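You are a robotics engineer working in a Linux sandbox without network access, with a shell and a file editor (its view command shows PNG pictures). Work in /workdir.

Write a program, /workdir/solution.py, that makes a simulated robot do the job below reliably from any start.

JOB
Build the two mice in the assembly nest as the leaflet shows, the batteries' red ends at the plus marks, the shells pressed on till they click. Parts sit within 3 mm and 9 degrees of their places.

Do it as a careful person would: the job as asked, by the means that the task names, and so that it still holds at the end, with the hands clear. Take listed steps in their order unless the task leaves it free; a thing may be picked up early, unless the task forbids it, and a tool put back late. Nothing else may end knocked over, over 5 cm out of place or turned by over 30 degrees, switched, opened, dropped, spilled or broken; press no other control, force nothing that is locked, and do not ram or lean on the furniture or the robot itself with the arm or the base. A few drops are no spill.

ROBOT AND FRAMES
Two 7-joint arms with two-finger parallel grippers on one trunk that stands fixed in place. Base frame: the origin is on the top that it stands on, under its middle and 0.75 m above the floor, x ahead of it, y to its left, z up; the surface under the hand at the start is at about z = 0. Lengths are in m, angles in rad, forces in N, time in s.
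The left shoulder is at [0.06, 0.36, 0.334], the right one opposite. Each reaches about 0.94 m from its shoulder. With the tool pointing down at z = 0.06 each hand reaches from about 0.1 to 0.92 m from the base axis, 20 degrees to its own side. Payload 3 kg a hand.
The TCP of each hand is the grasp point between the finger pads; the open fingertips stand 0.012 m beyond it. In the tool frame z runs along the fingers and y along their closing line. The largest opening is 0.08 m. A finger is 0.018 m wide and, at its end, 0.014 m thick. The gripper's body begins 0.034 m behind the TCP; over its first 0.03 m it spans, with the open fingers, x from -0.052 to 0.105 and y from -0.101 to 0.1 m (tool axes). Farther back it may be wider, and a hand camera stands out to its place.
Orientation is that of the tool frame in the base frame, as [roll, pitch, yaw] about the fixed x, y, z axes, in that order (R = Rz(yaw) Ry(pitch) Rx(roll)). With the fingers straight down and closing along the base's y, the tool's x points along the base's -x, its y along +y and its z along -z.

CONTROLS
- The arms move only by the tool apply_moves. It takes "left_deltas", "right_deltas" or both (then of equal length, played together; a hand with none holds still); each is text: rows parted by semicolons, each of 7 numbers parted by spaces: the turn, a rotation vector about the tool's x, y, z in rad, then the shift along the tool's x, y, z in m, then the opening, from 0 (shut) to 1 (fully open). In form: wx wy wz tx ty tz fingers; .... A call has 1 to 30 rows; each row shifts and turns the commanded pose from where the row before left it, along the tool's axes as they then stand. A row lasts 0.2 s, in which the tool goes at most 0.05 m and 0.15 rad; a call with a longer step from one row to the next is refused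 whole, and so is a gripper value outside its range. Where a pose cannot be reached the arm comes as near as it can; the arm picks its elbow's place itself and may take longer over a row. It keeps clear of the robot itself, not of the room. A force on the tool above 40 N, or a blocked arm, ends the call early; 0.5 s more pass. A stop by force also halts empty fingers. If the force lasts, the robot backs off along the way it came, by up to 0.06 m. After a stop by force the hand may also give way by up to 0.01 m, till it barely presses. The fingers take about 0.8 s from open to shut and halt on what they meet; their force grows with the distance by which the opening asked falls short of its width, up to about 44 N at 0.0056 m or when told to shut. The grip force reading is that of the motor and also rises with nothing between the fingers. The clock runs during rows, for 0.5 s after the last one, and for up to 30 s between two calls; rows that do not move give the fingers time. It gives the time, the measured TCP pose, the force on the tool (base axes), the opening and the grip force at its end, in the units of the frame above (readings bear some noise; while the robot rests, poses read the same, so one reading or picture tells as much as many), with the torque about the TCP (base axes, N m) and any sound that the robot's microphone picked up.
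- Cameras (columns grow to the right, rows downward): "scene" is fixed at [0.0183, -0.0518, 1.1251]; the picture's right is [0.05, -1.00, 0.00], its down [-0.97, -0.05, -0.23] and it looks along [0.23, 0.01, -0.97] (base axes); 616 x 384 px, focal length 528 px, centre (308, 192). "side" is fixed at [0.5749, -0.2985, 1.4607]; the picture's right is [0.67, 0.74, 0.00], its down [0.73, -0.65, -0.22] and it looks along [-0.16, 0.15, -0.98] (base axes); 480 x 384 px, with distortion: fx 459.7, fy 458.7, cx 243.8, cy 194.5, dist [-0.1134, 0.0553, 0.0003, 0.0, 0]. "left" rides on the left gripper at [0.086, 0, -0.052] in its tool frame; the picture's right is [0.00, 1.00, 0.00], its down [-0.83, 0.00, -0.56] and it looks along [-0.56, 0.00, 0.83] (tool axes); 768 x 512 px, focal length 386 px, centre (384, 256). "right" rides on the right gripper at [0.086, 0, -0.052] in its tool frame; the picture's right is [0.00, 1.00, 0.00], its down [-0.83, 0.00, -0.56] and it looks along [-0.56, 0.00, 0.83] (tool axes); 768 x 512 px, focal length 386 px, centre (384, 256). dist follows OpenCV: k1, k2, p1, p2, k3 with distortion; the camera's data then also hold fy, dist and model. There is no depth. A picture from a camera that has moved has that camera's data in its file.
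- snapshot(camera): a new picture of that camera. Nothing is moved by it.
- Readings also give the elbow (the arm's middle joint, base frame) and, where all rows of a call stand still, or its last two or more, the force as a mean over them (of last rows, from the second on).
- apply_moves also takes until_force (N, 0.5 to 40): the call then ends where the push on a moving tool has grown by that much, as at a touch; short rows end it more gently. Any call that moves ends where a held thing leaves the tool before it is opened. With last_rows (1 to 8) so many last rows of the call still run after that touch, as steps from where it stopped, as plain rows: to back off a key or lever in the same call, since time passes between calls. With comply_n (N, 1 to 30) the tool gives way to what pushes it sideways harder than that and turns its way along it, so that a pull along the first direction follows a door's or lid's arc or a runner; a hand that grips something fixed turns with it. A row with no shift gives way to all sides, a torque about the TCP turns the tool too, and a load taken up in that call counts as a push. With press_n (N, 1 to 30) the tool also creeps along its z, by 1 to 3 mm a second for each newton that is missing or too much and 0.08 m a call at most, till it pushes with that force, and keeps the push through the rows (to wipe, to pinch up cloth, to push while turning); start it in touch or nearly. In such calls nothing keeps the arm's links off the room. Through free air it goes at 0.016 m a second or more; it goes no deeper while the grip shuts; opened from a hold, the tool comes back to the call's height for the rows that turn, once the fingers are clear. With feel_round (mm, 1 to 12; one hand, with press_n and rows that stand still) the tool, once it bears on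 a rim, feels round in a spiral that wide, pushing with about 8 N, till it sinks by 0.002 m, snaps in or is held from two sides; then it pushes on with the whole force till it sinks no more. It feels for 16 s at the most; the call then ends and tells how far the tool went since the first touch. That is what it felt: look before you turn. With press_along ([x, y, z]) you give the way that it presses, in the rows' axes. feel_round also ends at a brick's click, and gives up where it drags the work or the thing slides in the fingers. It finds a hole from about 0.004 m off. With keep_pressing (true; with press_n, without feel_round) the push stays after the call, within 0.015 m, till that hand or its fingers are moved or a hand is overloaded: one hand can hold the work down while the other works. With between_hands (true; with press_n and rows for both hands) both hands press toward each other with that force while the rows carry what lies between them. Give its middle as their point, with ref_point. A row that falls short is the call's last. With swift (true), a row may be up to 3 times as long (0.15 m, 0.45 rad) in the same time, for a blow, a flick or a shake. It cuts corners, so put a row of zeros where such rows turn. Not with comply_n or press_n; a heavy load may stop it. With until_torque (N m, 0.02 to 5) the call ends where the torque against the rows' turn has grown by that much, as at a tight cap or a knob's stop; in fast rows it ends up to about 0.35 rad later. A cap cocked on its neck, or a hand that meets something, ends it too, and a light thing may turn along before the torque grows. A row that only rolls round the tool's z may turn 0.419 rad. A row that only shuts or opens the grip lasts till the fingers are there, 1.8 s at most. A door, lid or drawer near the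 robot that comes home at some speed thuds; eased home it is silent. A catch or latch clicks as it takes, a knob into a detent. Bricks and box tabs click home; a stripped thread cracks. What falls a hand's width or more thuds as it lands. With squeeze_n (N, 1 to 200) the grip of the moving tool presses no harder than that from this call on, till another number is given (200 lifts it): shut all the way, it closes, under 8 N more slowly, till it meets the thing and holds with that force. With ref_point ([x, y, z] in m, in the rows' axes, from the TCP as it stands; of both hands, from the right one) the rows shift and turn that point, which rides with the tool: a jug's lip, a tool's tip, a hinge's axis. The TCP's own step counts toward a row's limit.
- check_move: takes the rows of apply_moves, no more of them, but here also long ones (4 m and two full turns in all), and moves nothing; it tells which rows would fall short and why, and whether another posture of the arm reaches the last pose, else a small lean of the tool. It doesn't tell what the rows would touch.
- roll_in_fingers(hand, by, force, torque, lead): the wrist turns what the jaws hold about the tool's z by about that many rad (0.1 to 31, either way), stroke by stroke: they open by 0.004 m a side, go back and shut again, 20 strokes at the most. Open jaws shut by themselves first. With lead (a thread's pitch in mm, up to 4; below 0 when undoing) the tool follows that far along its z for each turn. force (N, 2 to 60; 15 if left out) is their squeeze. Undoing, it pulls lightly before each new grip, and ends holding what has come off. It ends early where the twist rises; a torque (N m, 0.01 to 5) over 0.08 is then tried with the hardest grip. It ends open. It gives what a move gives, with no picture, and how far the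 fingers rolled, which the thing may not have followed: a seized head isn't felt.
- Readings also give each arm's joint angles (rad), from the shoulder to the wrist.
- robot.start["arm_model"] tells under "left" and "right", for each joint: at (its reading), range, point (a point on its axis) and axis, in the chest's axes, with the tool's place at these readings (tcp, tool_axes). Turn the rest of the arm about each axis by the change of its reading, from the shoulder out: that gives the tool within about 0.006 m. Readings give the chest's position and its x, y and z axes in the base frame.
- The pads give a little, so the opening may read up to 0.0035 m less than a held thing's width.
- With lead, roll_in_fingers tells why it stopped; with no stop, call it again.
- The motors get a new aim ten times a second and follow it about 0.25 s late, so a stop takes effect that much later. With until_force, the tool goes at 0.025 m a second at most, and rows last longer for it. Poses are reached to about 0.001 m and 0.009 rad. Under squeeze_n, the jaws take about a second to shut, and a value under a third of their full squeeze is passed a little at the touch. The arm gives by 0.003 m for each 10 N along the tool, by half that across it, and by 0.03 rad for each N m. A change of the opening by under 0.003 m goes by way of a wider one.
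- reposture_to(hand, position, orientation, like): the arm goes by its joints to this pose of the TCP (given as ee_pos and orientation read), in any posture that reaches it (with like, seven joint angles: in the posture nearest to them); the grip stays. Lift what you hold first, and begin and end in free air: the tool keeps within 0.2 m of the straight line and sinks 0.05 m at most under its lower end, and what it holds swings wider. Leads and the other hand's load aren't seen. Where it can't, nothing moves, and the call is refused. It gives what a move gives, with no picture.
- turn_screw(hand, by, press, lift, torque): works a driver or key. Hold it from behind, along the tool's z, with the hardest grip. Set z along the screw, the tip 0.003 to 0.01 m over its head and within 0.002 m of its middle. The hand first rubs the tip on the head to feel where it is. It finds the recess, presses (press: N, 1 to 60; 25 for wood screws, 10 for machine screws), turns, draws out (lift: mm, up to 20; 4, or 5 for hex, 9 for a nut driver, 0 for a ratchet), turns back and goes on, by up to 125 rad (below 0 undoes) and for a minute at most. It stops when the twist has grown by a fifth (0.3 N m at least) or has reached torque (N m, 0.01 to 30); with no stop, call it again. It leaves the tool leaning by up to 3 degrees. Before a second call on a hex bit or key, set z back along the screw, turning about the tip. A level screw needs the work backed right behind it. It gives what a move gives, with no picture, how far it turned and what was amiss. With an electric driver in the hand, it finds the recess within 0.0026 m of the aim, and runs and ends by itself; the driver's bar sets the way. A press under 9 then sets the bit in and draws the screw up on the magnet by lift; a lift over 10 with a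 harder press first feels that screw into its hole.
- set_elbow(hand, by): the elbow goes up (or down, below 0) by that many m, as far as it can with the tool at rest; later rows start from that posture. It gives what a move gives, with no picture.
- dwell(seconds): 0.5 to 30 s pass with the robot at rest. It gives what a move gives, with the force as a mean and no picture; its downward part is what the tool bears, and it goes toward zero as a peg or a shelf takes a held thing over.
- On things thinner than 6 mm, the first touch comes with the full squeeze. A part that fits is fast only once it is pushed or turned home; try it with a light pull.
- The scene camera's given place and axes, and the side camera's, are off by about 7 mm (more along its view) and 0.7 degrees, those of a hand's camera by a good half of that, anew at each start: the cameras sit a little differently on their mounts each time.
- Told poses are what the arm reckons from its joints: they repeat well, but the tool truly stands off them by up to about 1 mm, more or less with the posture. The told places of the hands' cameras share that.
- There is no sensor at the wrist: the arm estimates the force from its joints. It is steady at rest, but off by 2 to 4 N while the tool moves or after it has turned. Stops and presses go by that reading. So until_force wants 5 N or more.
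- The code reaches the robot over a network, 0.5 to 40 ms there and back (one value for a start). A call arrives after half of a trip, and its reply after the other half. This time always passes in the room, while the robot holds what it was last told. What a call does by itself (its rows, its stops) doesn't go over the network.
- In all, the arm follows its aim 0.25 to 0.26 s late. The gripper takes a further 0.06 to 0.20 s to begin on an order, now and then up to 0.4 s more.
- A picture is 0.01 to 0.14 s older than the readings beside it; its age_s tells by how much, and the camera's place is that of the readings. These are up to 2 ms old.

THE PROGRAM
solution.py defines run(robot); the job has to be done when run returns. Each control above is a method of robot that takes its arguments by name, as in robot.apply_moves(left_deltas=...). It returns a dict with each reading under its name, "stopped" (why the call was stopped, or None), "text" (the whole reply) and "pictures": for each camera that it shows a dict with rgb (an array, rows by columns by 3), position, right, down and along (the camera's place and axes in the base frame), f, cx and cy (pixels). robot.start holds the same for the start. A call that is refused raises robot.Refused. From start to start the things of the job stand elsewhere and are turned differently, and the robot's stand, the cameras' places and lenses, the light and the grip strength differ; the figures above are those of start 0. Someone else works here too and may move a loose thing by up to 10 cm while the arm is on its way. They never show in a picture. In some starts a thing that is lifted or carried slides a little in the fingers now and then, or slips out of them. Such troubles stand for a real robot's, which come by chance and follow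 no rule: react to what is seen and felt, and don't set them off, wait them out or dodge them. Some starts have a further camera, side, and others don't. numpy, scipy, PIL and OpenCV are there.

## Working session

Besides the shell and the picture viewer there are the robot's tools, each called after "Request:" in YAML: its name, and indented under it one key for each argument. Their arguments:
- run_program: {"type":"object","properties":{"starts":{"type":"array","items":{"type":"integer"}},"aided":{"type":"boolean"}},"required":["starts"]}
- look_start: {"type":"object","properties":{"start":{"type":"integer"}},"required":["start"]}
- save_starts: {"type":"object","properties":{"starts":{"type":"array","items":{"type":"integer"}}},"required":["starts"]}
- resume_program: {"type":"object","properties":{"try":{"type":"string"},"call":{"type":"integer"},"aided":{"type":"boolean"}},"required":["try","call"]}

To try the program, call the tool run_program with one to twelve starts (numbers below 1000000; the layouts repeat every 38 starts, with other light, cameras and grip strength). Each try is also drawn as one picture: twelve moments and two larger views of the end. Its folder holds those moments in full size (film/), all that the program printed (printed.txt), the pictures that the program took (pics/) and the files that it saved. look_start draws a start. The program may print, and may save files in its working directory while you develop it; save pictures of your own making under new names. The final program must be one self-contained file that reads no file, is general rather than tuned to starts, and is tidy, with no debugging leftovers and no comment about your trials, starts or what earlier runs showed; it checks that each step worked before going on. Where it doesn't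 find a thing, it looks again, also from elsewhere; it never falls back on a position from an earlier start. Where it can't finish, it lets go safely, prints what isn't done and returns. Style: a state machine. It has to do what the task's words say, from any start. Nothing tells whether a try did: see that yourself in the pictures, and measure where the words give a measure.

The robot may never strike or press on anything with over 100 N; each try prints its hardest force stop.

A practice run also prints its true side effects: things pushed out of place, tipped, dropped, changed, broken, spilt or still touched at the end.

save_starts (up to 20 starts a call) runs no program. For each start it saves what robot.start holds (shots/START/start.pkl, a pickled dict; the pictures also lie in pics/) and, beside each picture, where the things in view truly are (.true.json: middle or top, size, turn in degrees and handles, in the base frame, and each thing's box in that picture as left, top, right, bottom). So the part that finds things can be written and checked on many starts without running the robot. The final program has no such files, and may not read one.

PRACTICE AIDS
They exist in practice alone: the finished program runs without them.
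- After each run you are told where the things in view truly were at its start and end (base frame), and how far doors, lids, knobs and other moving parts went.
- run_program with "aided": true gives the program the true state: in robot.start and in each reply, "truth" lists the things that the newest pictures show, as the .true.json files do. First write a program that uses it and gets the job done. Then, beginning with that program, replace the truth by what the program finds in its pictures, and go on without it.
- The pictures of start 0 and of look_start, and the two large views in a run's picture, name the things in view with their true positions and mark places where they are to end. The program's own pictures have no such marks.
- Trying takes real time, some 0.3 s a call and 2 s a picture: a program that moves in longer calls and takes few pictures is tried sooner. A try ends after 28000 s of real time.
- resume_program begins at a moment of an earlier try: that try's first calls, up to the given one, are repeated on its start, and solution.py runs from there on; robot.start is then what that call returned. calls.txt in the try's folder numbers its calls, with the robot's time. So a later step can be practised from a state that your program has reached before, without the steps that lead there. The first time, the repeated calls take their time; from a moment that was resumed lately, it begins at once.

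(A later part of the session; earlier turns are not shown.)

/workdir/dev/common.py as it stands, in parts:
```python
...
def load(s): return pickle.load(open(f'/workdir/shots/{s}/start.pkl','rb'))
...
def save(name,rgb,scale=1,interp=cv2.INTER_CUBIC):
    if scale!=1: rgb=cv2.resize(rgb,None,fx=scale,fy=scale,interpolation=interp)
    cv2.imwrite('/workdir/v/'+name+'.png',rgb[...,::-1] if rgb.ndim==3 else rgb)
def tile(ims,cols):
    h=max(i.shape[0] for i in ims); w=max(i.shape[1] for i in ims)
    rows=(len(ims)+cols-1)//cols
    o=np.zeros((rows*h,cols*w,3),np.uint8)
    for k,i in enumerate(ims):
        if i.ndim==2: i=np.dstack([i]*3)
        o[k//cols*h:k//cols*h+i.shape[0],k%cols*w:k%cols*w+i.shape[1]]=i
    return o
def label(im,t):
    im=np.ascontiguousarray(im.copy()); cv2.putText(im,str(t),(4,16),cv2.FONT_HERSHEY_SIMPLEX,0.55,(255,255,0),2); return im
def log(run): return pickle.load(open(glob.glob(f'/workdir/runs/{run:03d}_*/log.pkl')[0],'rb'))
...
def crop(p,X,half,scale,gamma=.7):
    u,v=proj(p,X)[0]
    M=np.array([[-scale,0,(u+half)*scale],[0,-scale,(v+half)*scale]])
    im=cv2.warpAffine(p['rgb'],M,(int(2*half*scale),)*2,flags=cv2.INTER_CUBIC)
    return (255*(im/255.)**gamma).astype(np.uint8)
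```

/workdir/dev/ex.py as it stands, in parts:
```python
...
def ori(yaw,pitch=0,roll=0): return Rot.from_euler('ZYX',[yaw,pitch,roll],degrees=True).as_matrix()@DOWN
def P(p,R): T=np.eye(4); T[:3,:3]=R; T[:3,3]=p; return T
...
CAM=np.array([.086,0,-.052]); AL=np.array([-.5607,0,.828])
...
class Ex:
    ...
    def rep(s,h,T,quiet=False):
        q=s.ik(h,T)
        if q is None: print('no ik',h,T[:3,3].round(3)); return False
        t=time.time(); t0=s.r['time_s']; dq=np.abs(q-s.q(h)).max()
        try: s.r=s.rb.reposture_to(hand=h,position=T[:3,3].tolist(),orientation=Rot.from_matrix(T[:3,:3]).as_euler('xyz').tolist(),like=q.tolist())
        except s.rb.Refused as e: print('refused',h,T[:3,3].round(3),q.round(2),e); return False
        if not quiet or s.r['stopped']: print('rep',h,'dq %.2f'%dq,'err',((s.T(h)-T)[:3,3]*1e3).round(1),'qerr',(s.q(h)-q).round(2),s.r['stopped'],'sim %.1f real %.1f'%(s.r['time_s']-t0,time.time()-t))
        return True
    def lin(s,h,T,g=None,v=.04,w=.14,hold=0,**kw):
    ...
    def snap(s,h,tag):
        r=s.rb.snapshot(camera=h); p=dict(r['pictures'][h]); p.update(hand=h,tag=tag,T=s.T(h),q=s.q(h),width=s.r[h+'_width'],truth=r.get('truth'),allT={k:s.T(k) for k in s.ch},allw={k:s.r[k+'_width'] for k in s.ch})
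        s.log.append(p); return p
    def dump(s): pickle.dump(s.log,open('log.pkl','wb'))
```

View /workdir/v/a.png

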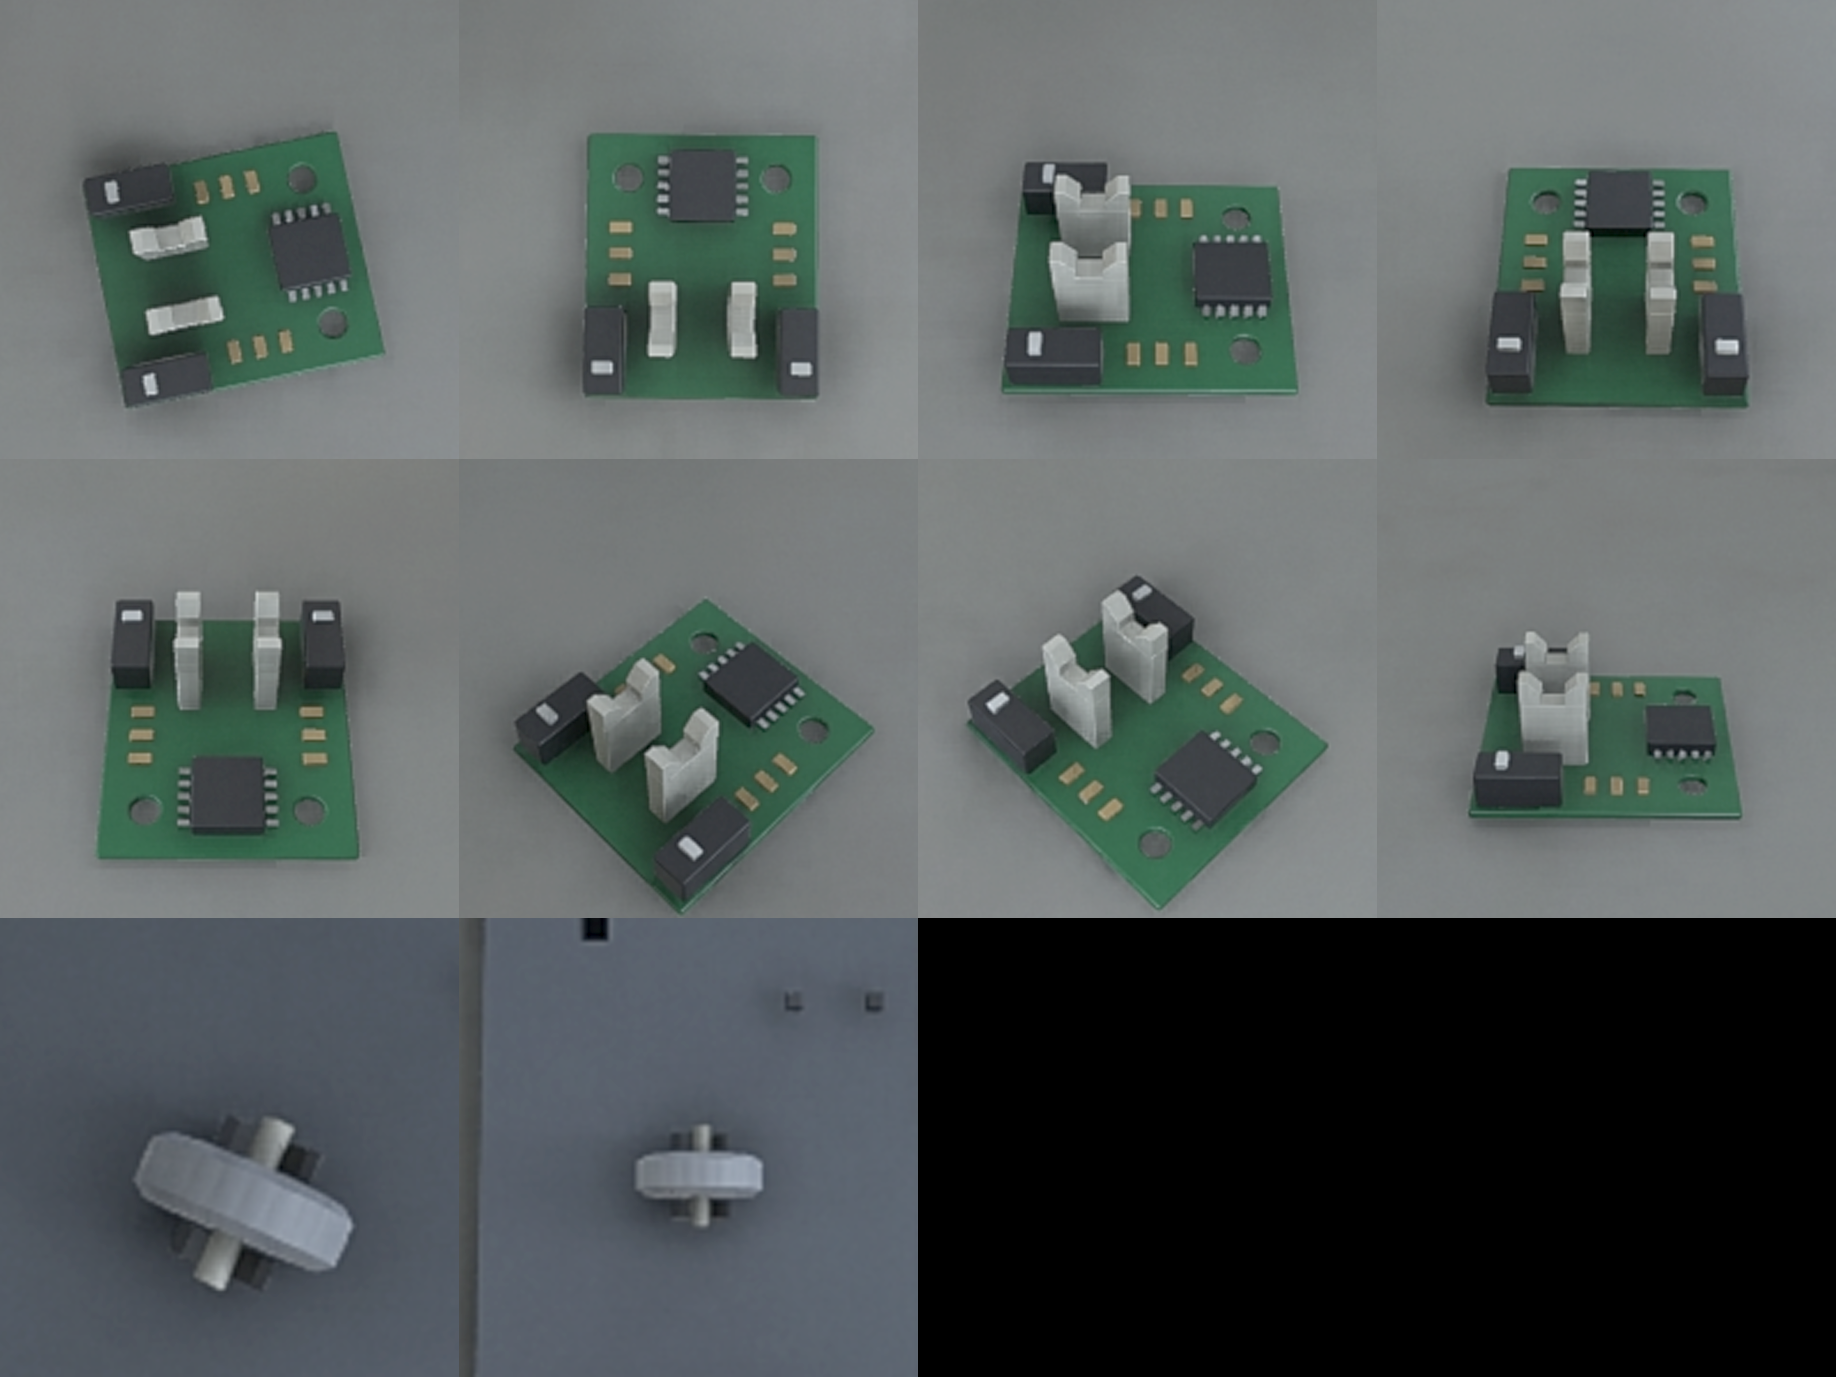

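```bash
cd /workdir/dev; python3 -c "
from common import *
L=log(4)
S=lambda t:[p for p in L if p['tag']==t]
W=S('wbase')
save('a',tile([crop(W[i],[.372,.159,.005],175,1.75,1) for i in (0,4,5,8,9)]+[crop(S('bbase')[3],[.151,-.046,.005],175,1.75)],3))
F=S('fingers')
ims=[]
for i in (0,2,4,7):
    p=F[i]; im=p['rgb'][::-1,::-1][0:200,130:640]; ims.append(cv2.resize((255*(im/255.)**.5).astype(np.uint8),None,fx=1.8,fy=1.8,interpolation=cv2.INTER_CUBIC))
a=tile(ims,2)
b=tile([crop(p,[.457,-.506,.005],90,1.7) for p in S('bat')[1:3]]+[crop(S('rx')[0],[.235,-.154,.01],45,3.4)]+[crop(p,[.365,-.253,.015],120,1.275) for p in S('bshell')[2:5]]+[crop(S('wshell')[0],[.334,.269,.015],120,1.275)]+[crop(S('wcover')[i],[.372,.398,.015],120,1.275) for i in (0,1,2,3,6)],6)
save('b',np.vstack([a,b]))
"
```

```text
(no output)
```

View /workdir/v/a.png

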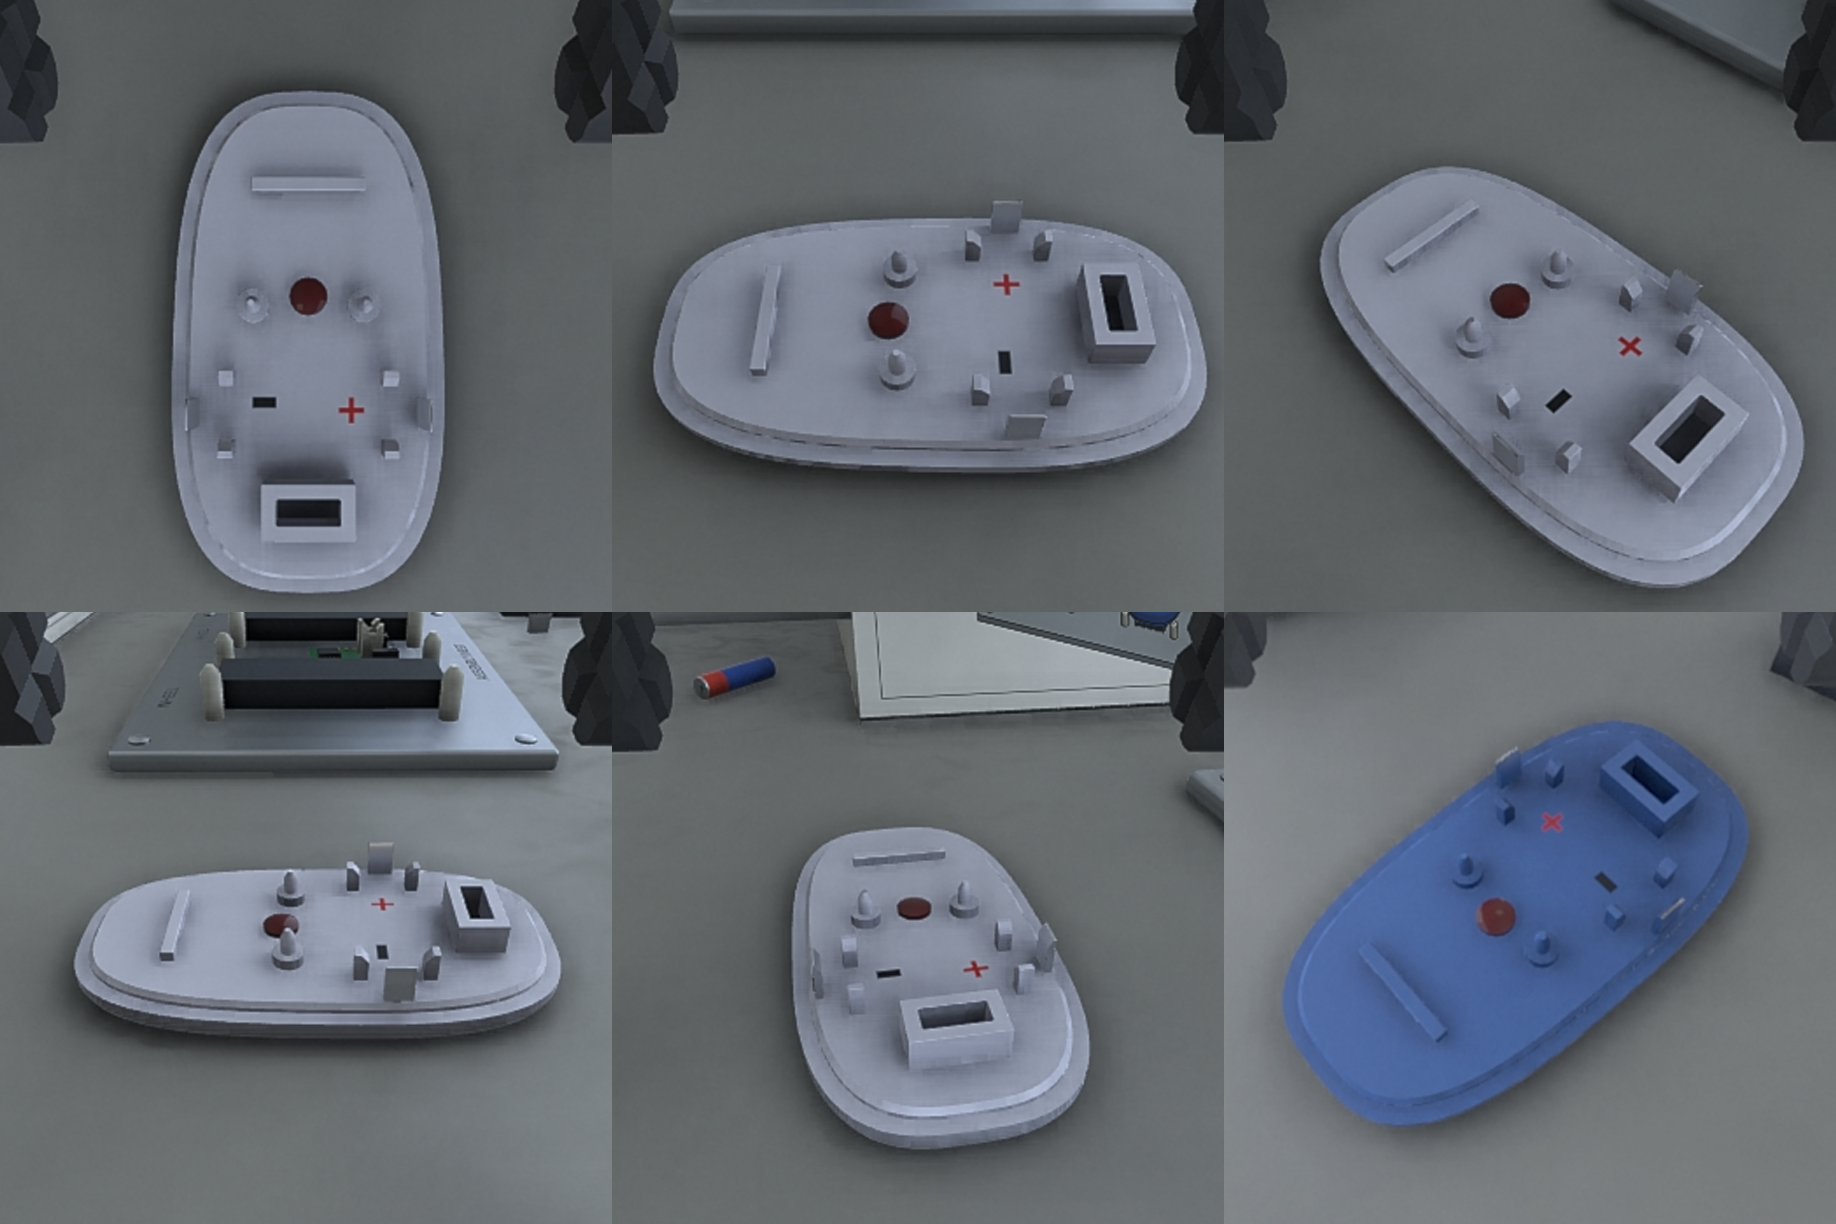

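View /workdir/v/b.png

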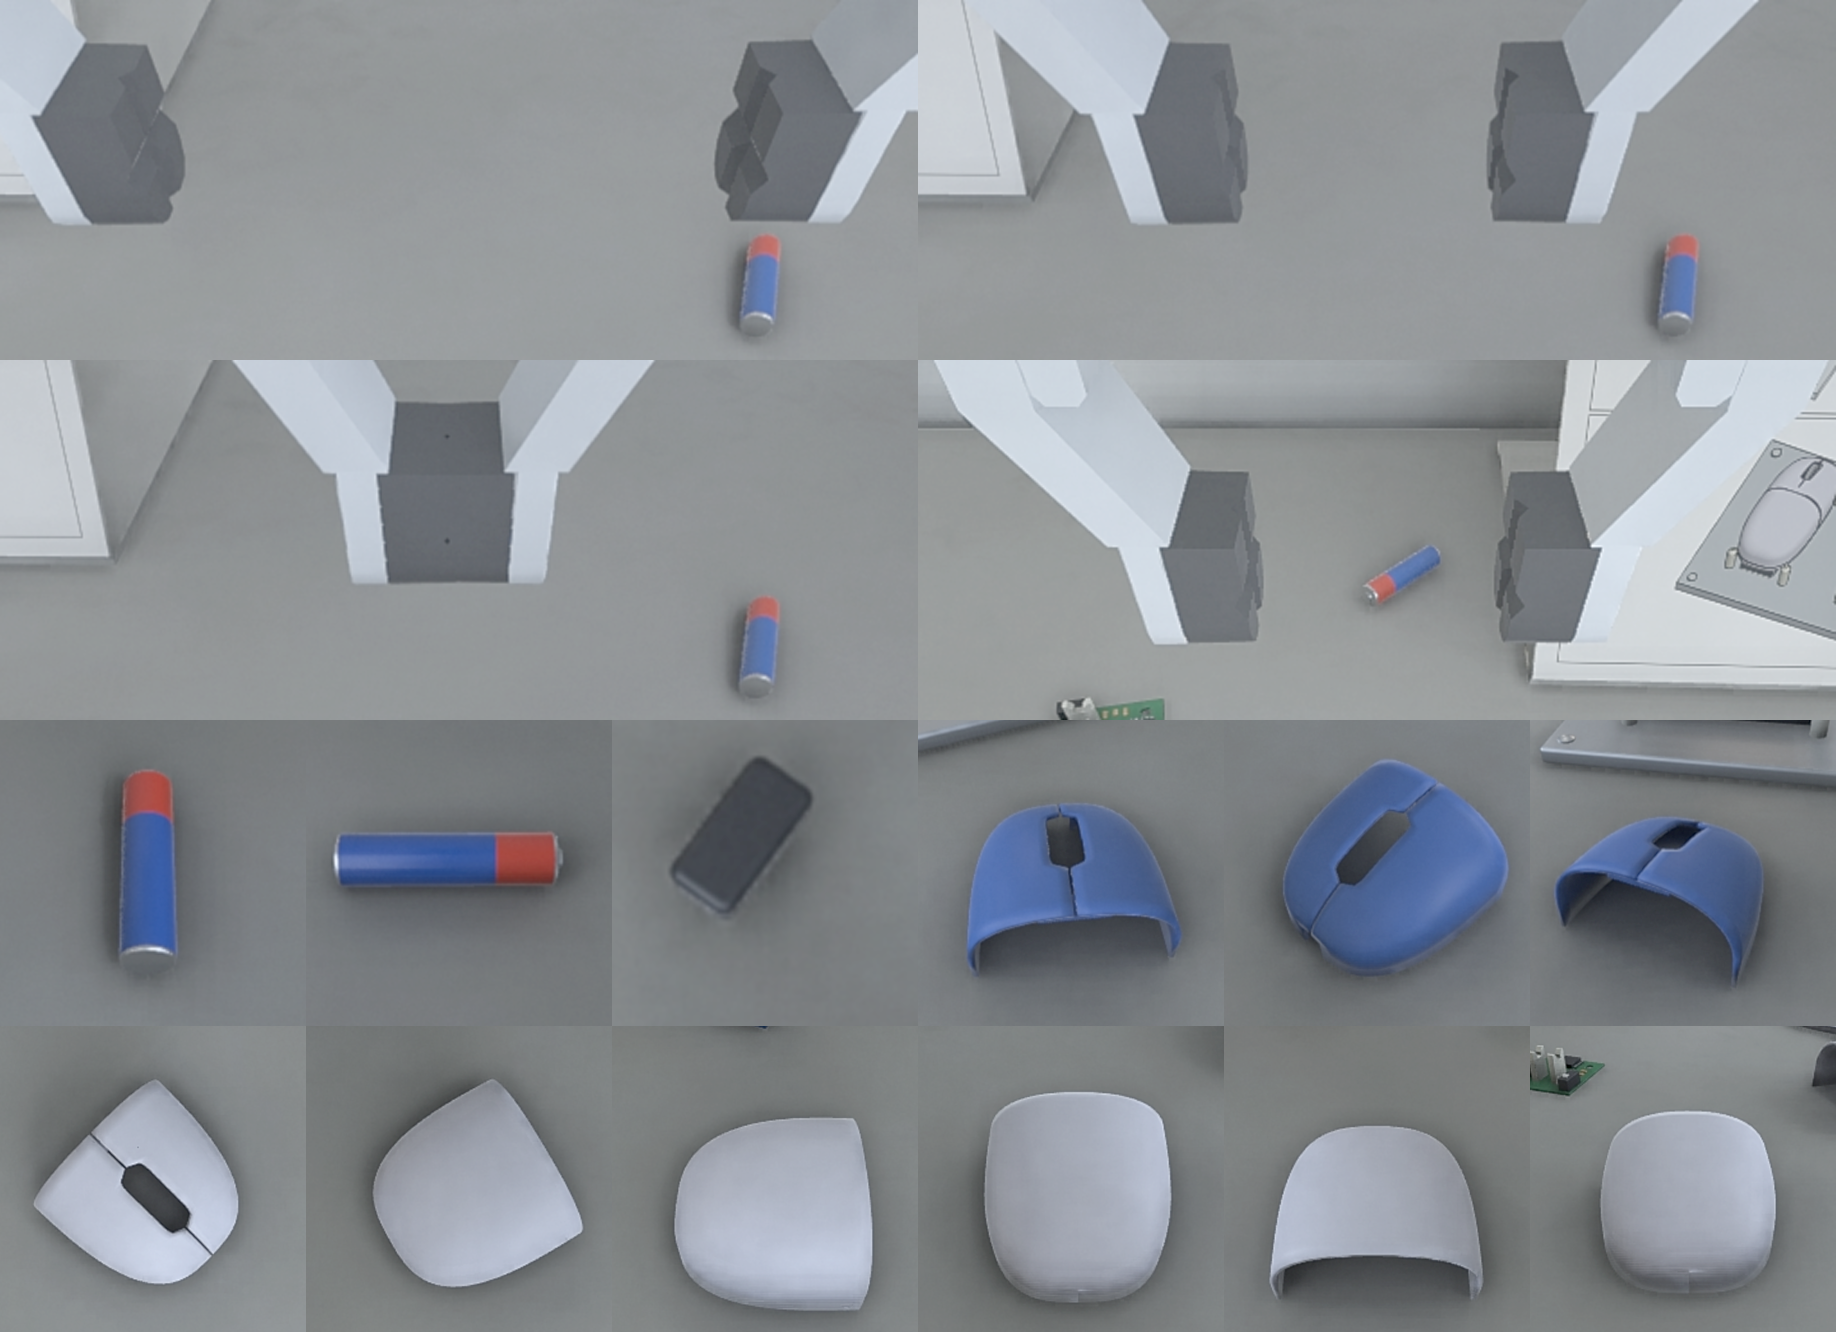

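```bash
cd /workdir
cat > solution.py <<'E'
import sys; sys.path.insert(0,'/workdir/dev')
from ex import *
def campose(c,yaw,pitch):
    R=ori(yaw,pitch); return P(np.array(c)-R@CAM,R)
def run(robot):
    x=Ex(robot)
    for h in ('left','right'):
        T=x.T(h); T[2,3]=.40; x.lin(h,T)
    for h,s in (('left',1),('right',-1)):
        x.rep(h,campose([.40,s*.56,.48],0,28),True); x.snap(h,'survey')
    for h,s in (('left',1),('right',-1)):
        for c,yaw,pitch in (([.42,s*.28,.48],0,24),([.30,s*.10,.48],-s*45,36),([.42,0,.48],0,24)):
            if x.rep(h,campose(c,yaw,pitch),True): x.snap(h,'survey')
        x.rep(h,P([.35,s*.58,.42],ori(s*37)),True)
    x.dump()
E
```

```text
(no output)
```

Request:
run_program:
  starts: [7,14,33]

```text
start 7: the program ran to its end; ended at 25 s after 20 calls; force stops 0; side effects: none; picture: runs/005_start7/film.png
truly, at the start (base frame, m): white mouse base middle [0.422, -0.202, 0.008], turned -114.0 degrees; circuit board middle [0.306, -0.162, 0.021], turned -63.0 degrees; scroll wheel middle [0.28, -0.115, 0.026], turned -90.0 degrees; red-tipped battery middle [0.398, -0.359, 0.013], turned 79.0 degrees; small receiver middle [0.13, -0.198, 0.009], turned 90.0 degrees; blue mouse base middle [0.409, -0.632, 0.008], turned -156.0 degrees; circuit board middle [0.226, -0.628, 0.016], turned -162.0 degrees; scroll wheel middle [0.283, -0.604, 0.026], turned -89.0 degrees; red-tipped battery middle [0.279, -0.795, 0.005], turned 141.0 degrees; small receiver middle [0.302, -0.732, 0.009], turned 7.0 degrees; white button shell middle [0.377, -0.046, 0.015], turned -63.0 degrees; white battery cover middle [0.447, 0.043, 0.015], turned -173.0 degrees; blue button shell middle [0.55, -0.738,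 0.015], turned -9.0 degrees; blue battery cover middle [0.122, -0.673, 0.015], turned 149.0 degrees; parts holder middle [0.283, -0.604, 0.014], turned -89.0 degrees; leaflet middle [0.616, -0.364, 0.133], turned -91.0 degrees
truly, at the end (base frame, m): white mouse base middle [0.422, -0.202, 0.008], turned -114.0 degrees; circuit board middle [0.306, -0.162, 0.021], turned -63.0 degrees; scroll wheel middle [0.28, -0.115, 0.026], turned -90.0 degrees; red-tipped battery middle [0.398, -0.359, 0.013], turned 79.0 degrees; blue mouse base middle [0.409, -0.632, 0.008], turned -156.0 degrees; circuit board middle [0.226, -0.628, 0.016], turned -162.0 degrees; scroll wheel middle [0.283, -0.604, 0.026], turned -89.0 degrees; red-tipped battery middle [0.279, -0.795, 0.005], turned 141.0 degrees; small receiver middle [0.302, -0.732, 0.009], turned 7.0 degrees; white button shell middle [0.377, -0.046, 0.015], turned -63.0 degrees; white battery cover middle [0.447, 0.043, 0.015], turned -173.0 degrees; blue button shell middle [0.55, -0.738, 0.015], turned -9.0 degrees; blue battery cover middle [0.122, -0.673, 0.015], turned 149.0 degrees; parts holder middle [0.283, -0.604, 0.014], turned -89.0 degrees; leaflet middle [0.618, 0.52, 0.133], turned -90.0 degrees

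start 14: the program ran to its end; ended at 21 s after 20 calls; force stops 2, the hardest at 40 N; side effects: none; picture: runs/005_start14/film.png
truly, at the start (base frame, m): white mouse base middle [0.366, 0.326, 0.008], turned -98.0 degrees; circuit board middle [0.43, 0.591, 0.009], turned -43.0 degrees; scroll wheel middle [0.248, 0.356, 0.026], turned -89.0 degrees; red-tipped battery middle [0.407, 0.144, 0.013], turned -146.0 degrees; small receiver middle [0.422, 0.443, 0.009], turned -32.0 degrees; blue mouse base middle [0.187, 0.183, 0.008], turned -49.0 degrees; circuit board middle [0.115, 0.022, 0.009], turned 94.0 degrees; red-tipped battery middle [0.298, -0.119, 0.005], turned 42.0 degrees; small receiver middle [0.389, -0.28, 0.009], turned -63.0 degrees; white button shell middle [0.343, 0.446, 0.015], turned -76.0 degrees; white battery cover middle [0.338, 0.545, 0.015], turned 171.0 degrees; blue button shell middle [0.378, -0.066, 0.015], turned 178.0 degrees; blue battery cover middle [0.486, -0.265, 0.015], turned -149.0 degrees; leaflet middle [0.614, 0.107, 0.133], turned -90.0 degrees; parts holder middle [0.189, -0.074, 0.014], turned -81.0 degrees
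truly, at the end (base frame, m): white mouse base middle [0.366, 0.326, 0.008], turned -98.0 degrees; circuit board middle [0.43, 0.591, 0.009], turned -43.0 degrees; scroll wheel middle [0.248, 0.356, 0.026], turned -89.0 degrees; red-tipped battery middle [0.407, 0.144, 0.013], turned -146.0 degrees; small receiver middle [0.422, 0.443, 0.009], turned -32.0 degrees; blue mouse base middle [0.187, 0.183, 0.008], turned -49.0 degrees; circuit board middle [0.115, 0.022, 0.009], turned 94.0 degrees; red-tipped battery middle [0.298, -0.119, 0.005], turned 42.0 degrees; small receiver middle [0.389, -0.28, 0.009], turned -63.0 degrees; white button shell middle [0.343, 0.446, 0.015], turned -76.0 degrees; white battery cover middle [0.338, 0.545, 0.015], turned 171.0 degrees; blue button shell middle [0.378, -0.066, 0.015], turned 178.0 degrees; blue battery cover middle [0.486, -0.265, 0.015], turned -149.0 degrees
rep right dq 0.93 err [17.5 29.7 -0.5] qerr [ 0.09 -0.01 -0.02  0.01  0.02 -0.03  0.06] stopped (right hand): the force on the tool passed its limit at 40 N (the readings are from after the stop); the commanded pose is now the measured one sim 2.3 real 1.5
rep right dq 1.28 err [56.8 47.2  7.2] qerr [ 0.19  0.11 -0.02 -0.11  0.03  0.04  0.08] stopped (right hand): the force on the tool passed its limit at 40 N (the readings are from after the stop); the commanded pose is now the measured one sim 2.6 real 2.0

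start 33: the program ran to its end; ended at 22 s after 20 calls; force stops 2, the hardest at 44 N; side effects: none; picture: runs/005_start33/film.png
truly, at the start (base frame, m): white mouse base middle [0.223, 0.554, 0.008], turned 174.0 degrees; circuit board middle [0.178, 0.399, 0.009], turned 65.0 degrees; scroll wheel middle [0.28, 0.385, 0.026], turned -90.0 degrees; red-tipped battery middle [0.187, 0.236, 0.005], turned 69.0 degrees; small receiver middle [0.603, 0.413, 0.009], turned -52.0 degrees; blue mouse base middle [0.516, -0.228, 0.008], turned -153.0 degrees; circuit board middle [0.139, -0.091, 0.009], turned -70.0 degrees; scroll wheel middle [0.215, -0.103, 0.026], turned -77.0 degrees; red-tipped battery middle [0.444, 0.036, 0.013], turned 88.0 degrees; small receiver middle [0.377, -0.316, 0.009], turned 68.0 degrees; white button shell middle [0.258, 0.176, 0.015], turned -86.0 degrees; white battery cover middle [0.421, 0.533, 0.015], turned 144.0 degrees; blue button shell middle [0.346, -0.027, 0.015], turned -53.0 degrees; blue battery cover middle [0.384, -0.144, 0.015], turned 69.0 degrees; leaflet middle [0.586, 0.136, 0.133], turned -86.0 degrees; parts holder middle [0.28, 0.385, 0.014], turned -90.0 degrees
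truly, at the end (base frame, m): white mouse base middle [0.223, 0.554, 0.008], turned 174.0 degrees; circuit board middle [0.178, 0.399, 0.009], turned 65.0 degrees; scroll wheel middle [0.28, 0.385, 0.026], turned -90.0 degrees; red-tipped battery middle [0.187, 0.236, 0.005], turned 69.0 degrees; small receiver middle [0.603, 0.413, 0.009], turned -52.0 degrees; blue mouse base middle [0.516, -0.228, 0.008], turned -153.0 degrees; circuit board middle [0.139, -0.091, 0.009], turned -70.0 degrees; scroll wheel middle [0.215, -0.103, 0.026], turned -77.0 degrees; red-tipped battery middle [0.444, 0.036, 0.013], turned 88.0 degrees; small receiver middle [0.377, -0.316, 0.009], turned 68.0 degrees; white button shell middle [0.258, 0.176, 0.015], turned -86.0 degrees; white battery cover middle [0.421, 0.533, 0.015], turned 144.0 degrees; blue button shell middle [0.346, -0.027, 0.015], turned -53.0 degrees; blue battery cover middle [0.384, -0.144, 0.015], turned 69.0 degrees; thumb nut middle [0.285, 0.69, 0.008], turned 90.0 degrees; ring weight middle [0.375, 0.73, 0.009], turned 90.0 degrees
rep right dq 1.03 err [16.5 28.9  0.7] qerr [ 0.11 -0.01 -0.04  0.01  0.01 -0.02  0.03] stopped (right hand): the force on the tool passed its limit at 44 N (the readings are from after the stop); the commanded pose is now the measured one sim 2.4 real 1.5
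rep right dq 1.29 err [56.5 46.7  7.9] qerr [ 0.19  0.1  -0.02 -0.1   0.03  0.04  0.08] stopped (right hand): the force on the tool passed its limit at 40 N (the readings are from after the stop); the commanded pose is now the measured one sim 2.6 real 2.0
```

```bash
cd /workdir/dev; python3 -c "
from common import *
ims=[]
for s in (7,14,33):
    L=pickle.load(open(f'/workdir/runs/005_start{s}/log.pkl','rb'))
    ims+=[label(cv2.resize(L[i]['rgb'][::-1,::-1],None,fx=.6,fy=.6,interpolation=cv2.INTER_AREA),f'{s} {i}') for i in (0,3,5,1)]
save('a',tile(ims,4))
"
```

```text
(no output)
```

View /workdir/v/a.png

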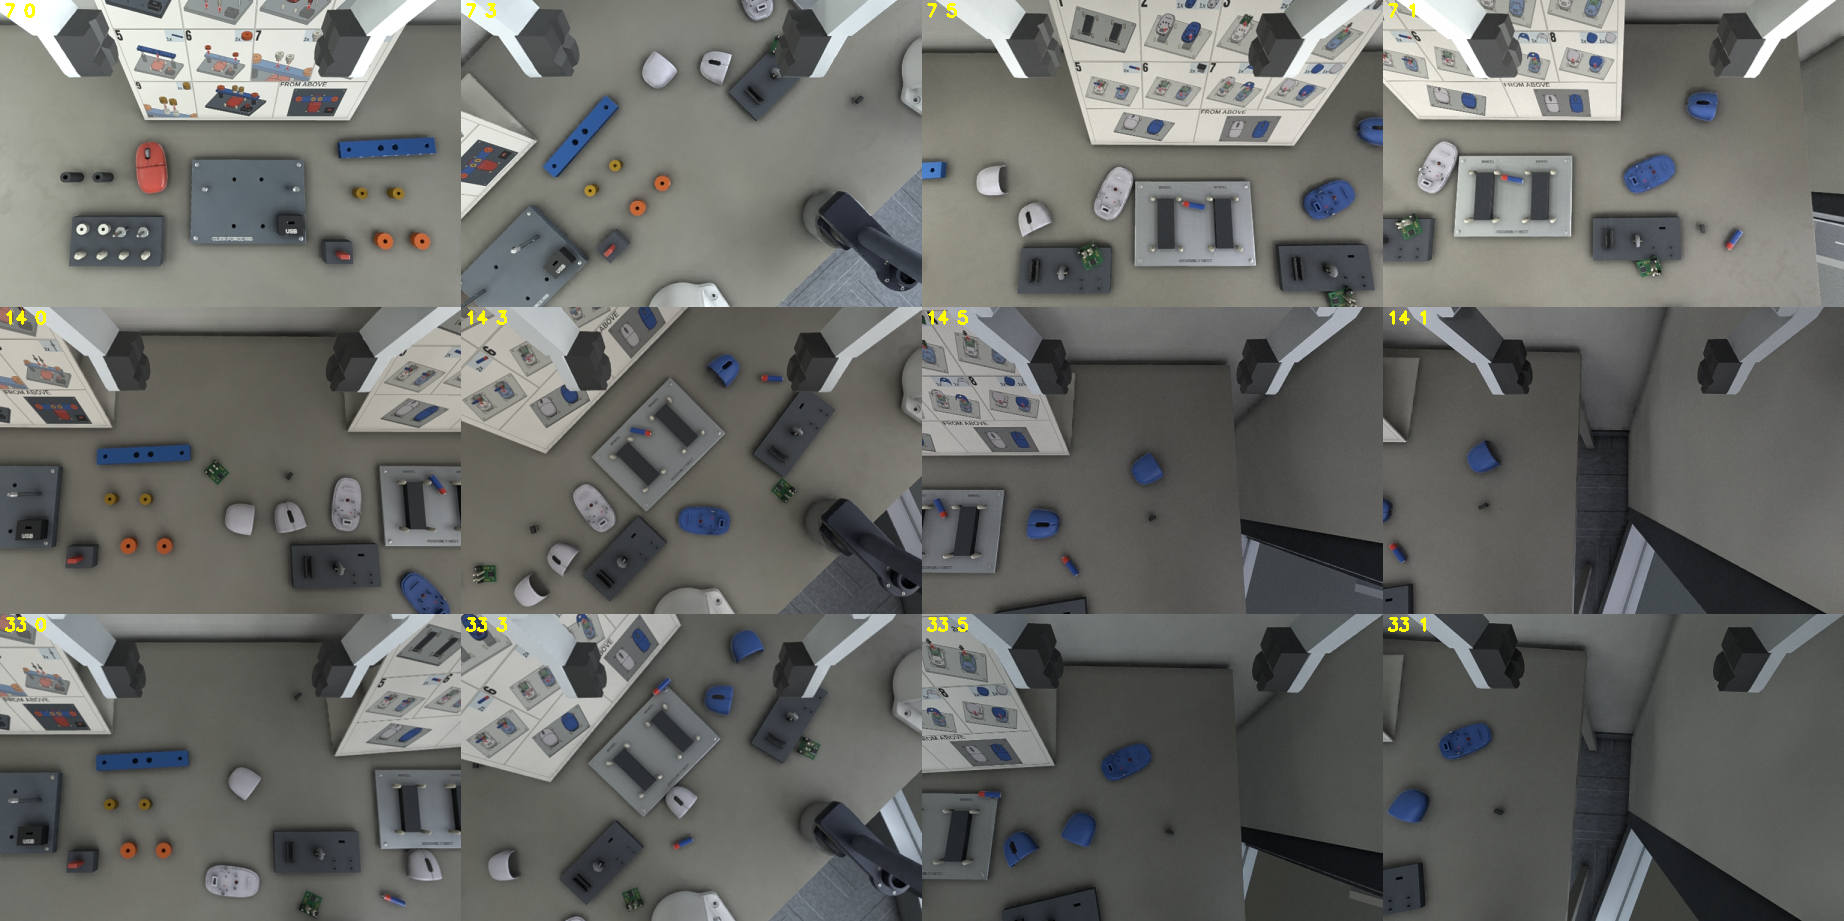

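View /workdir/runs/005_start33/film.png

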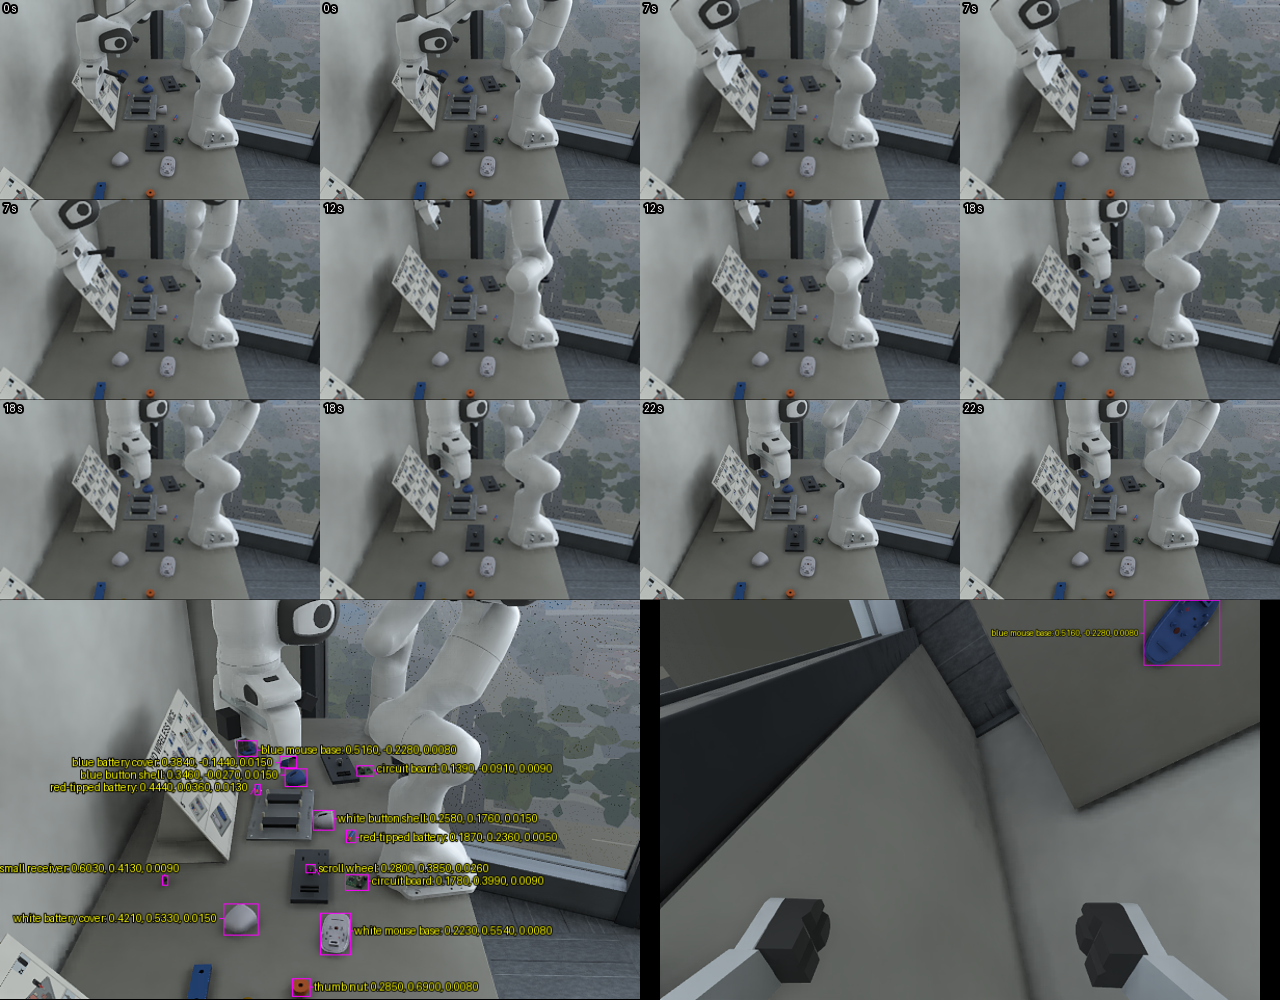

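```bash
cd /workdir
cd dev; cat > he.py <<'E'
from common import *
from scipy.optimize import least_squares
from scipy.spatial.transform import Rotation as Rot
import itertools
def camT(p):
    T=np.eye(4); T[:3,:3]=Rot.from_matrix(np.c_[p['right'],p['down'],p['along']]).as_matrix(); T[:3,3]=p['position']; return T
def dT(x):
    T=np.eye(4); T[:3,:3]=Rot.from_rotvec(x[3:]).as_matrix(); T[:3,3]=x[:3]; return T
if __name__=='__main__':
  L=log(4); sift=cv2.SIFT_create(contrastThreshold=.01); out={}
  for h in ('left','right'):
    V=[p for p in L if p['hand']==h and p['tag']!='fingers']
    print(h,np.round(np.linalg.inv(V[0]['T'])@camT(V[0]),4))
    K=[sift.detectAndCompute(cv2.cvtColor(p['rgb'],cv2.COLOR_RGB2GRAY),None) for p in V]
    M=[]
    for i,j in itertools.combinations(range(len(V)),2):
        if np.linalg.norm(V[i]['position']-V[j]['position'])>.3: continue
        m=[a for a,b in cv2.BFMatcher().knnMatch(K[i][1],K[j][1],k=2) if a.distance<.75*b.distance]
        for a in m: M.append((i,j,*K[i][0][a.queryIdx].pt,*K[j][0][a.trainIdx].pt))
    M=np.array(M); Ts=np.array([camT(p) for p in V]); I,J=M[:,0].astype(int),M[:,1].astype(int)
    def res(x,full=False):
        T=Ts@dT(x[:6]); f=385.6
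        a=np.c_[(M[:,2:4]+.25-[384,256])/f,np.ones(len(M))]; b=np.c_[(M[:,4:6]+.25-[384,256])/f,np.ones(len(M))]
        a=(T[I,:3,:3]@a[...,None])[...,0]; b=(T[J,:3,:3]@b[...,None])[...,0]
        n=np.cross(a,b); d=T[J,:3,3]-T[I,:3,3]; nn=np.linalg.norm(n,axis=1)
        if full: return T[I,:3,3]+a*((np.cross(d,b)*n).sum(1)/nn**2)[:,None]
        return (n*d).sum(1)/nn*1e3
    X=res(np.zeros(6),1); k=(np.abs(X[:,2]-.01)<.04)&(np.abs(res(np.zeros(6)))<10); M,I,J=M[k],I[k],J[k]
    x=np.zeros(6)
    for fs in (3,1,.4): x=least_squares(res,x,loss='cauchy',f_scale=fs,x_scale=[1e-3]*3+[1e-2]*3).x
    print(h,len(M),(x[:3]*1e3).round(2),np.degrees(x[3:]).round(3),np.median(np.abs(res(x)))); out[h]=x
  pickle.dump(out,open('he4.pkl','wb'))
  print([ (s,c) for s in range(38) for c in ('left','right') if 'dist' in load(s)['pictures'][c] or load(s)['pictures'][c]['f']!=385.6])
E
python3 he.py
```

```text
left [[-5.000e-04 -8.282e-01 -5.605e-01  8.720e-02]
 [ 1.000e+00  1.000e-04 -1.100e-03  7.000e-04]
 [ 1.000e-03 -5.605e-01  8.282e-01 -5.190e-02]
 [ 0.000e+00  0.000e+00  0.000e+00  1.000e+00]]
left 1902 [ 0.45  4.39 -3.79] [ 0.021 -0.022  0.082] 0.5543470352863232
right [[-5.000e-04 -8.280e-01 -5.608e-01  8.660e-02]
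 [ 1.000e+00 -2.000e-04 -6.000e-04  6.000e-04]
 [ 3.000e-04 -5.608e-01  8.280e-01 -5.120e-02]
 [ 0.000e+00  0.000e+00  0.000e+00  1.000e+00]]
right 2157 [-1.62 -3.03 -0.59] [0.044 0.24  0.163] 0.22596448645928086
[]
```

```bash
cd /workdir/dev; cat > ortho.py <<'E'
from he import *
HE=pickle.load(open('he4.pkl','rb'))
def cam(p): return camT(p)@dT(HE[p['hand']])
def frame(c,yaw): 
    T=np.eye(4); T[:3,:3]=Rot.from_euler('z',yaw,degrees=True).as_matrix(); T[:3,3]=c; return T
def ortho(p,F,ur,vr,s,plane='z',at=0,step=5,C=None,gamma=.75):
    """plane z: u=x,v=y ; plane y: u=x,v=z ; plane x: u=y,v=z (mm)"""
    u,v=np.meshgrid(np.arange(ur[0],ur[1],1/s),np.arange(vr[1],vr[0],-1/s)); w=np.full_like(u,at)
    X=np.stack({'z':(u,v,w),'y':(u,w,v),'x':(w,u,v)}[plane],-1)*1e-3
    M=np.linalg.inv(cam(p) if C is None else C)@F; Y=X@M[:3,:3].T+M[:3,3]
    im=cv2.remap(p['rgb'],(383.5+385.6*Y[...,0]/Y[...,2]).astype('f4'),(255.5+385.6*Y[...,1]/Y[...,2]).astype('f4'),cv2.INTER_CUBIC)
    im=(255*(im/255.)**gamma).astype(np.uint8); g=im.copy()
    for a in range(-300,300,step):
        c=(255,255,0) if a%(2*step)==0 else (0,255,255)
        x=int(round((a-ur[0])*s)); y=int(round((vr[1]-a)*s))
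        cv2.line(g,(x,0),(x,9999),c); cv2.line(g,(0,y),(9999,y),c)
    im=cv2.addWeighted(im,.82,g,.18,0)
    for a in range(-300,300,2*step):
        cv2.putText(im,str(a),(int((a-ur[0])*s)-8,12),0,.4,(255,255,0)); cv2.putText(im,str(a),(0,int((vr[1]-a)*s)+4),0,.4,(255,255,0))
    return im
E
python3 -c "
from ortho import *
L=log(4); S=lambda t:[p for p in L if p['tag']==t]
for h in ('left','right'):
    A=np.array([(np.linalg.inv(p['T'])@camT(p))[:3,3] for p in L if p['hand']==h]); print(A.mean(0)*1e3,A.std(0)*1e3)
W=S('wbase'); F=frame([.372,.159,0],0)
a=tile([ortho(W[0],F,(-58,58),(-33,33),8,'z',6),ortho(W[1],F,(-58,58),(-33,33),8,'z',6)],2)
b=tile([ortho(W[8],F,(-58,58),(-8,25),8,'y',11.5),ortho(W[8],F,(-58,58),(-8,25),8,'y',23)],2)
Pc=S('pcb'); F=frame([.494,.323,0],102)
c=tile([ortho(Pc[1],F,(-29,29),(-22,22),8,'z',1.5),ortho(Pc[7],F,(-29,29),(-10,34),8,'y',8),ortho(Pc[7],F,(-29,29),(-10,34),8,'y',18),ortho(Pc[8],F,(-29,29),(-10,34),8,'x',15)],4)
save('a',np.vstack([a,b,c]))
N=S('nest'); F=frame([.364,-.06,0],0)
a=tile([ortho(N[0],F,(-90,90),(-115,115),4,'z',8),ortho(N[0],F,(-90,90),(-115,115),4,'z',20)],2)
b=tile([ortho(W[8],F,(-90,90),(-10,40),4,'y',75),ortho(W[8],F,(-90,90),(-10,40),4,'y',65)],2)
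save('b',np.vstack([a,b]))
"
```

```text
[ 86.95530003   0.10119919 -52.0396237 ] [0.45770589 0.71098174 0.24673912]
[ 86.53007365   0.69183229 -51.51370921] [0.62575979 0.36872383 0.26136312]
```

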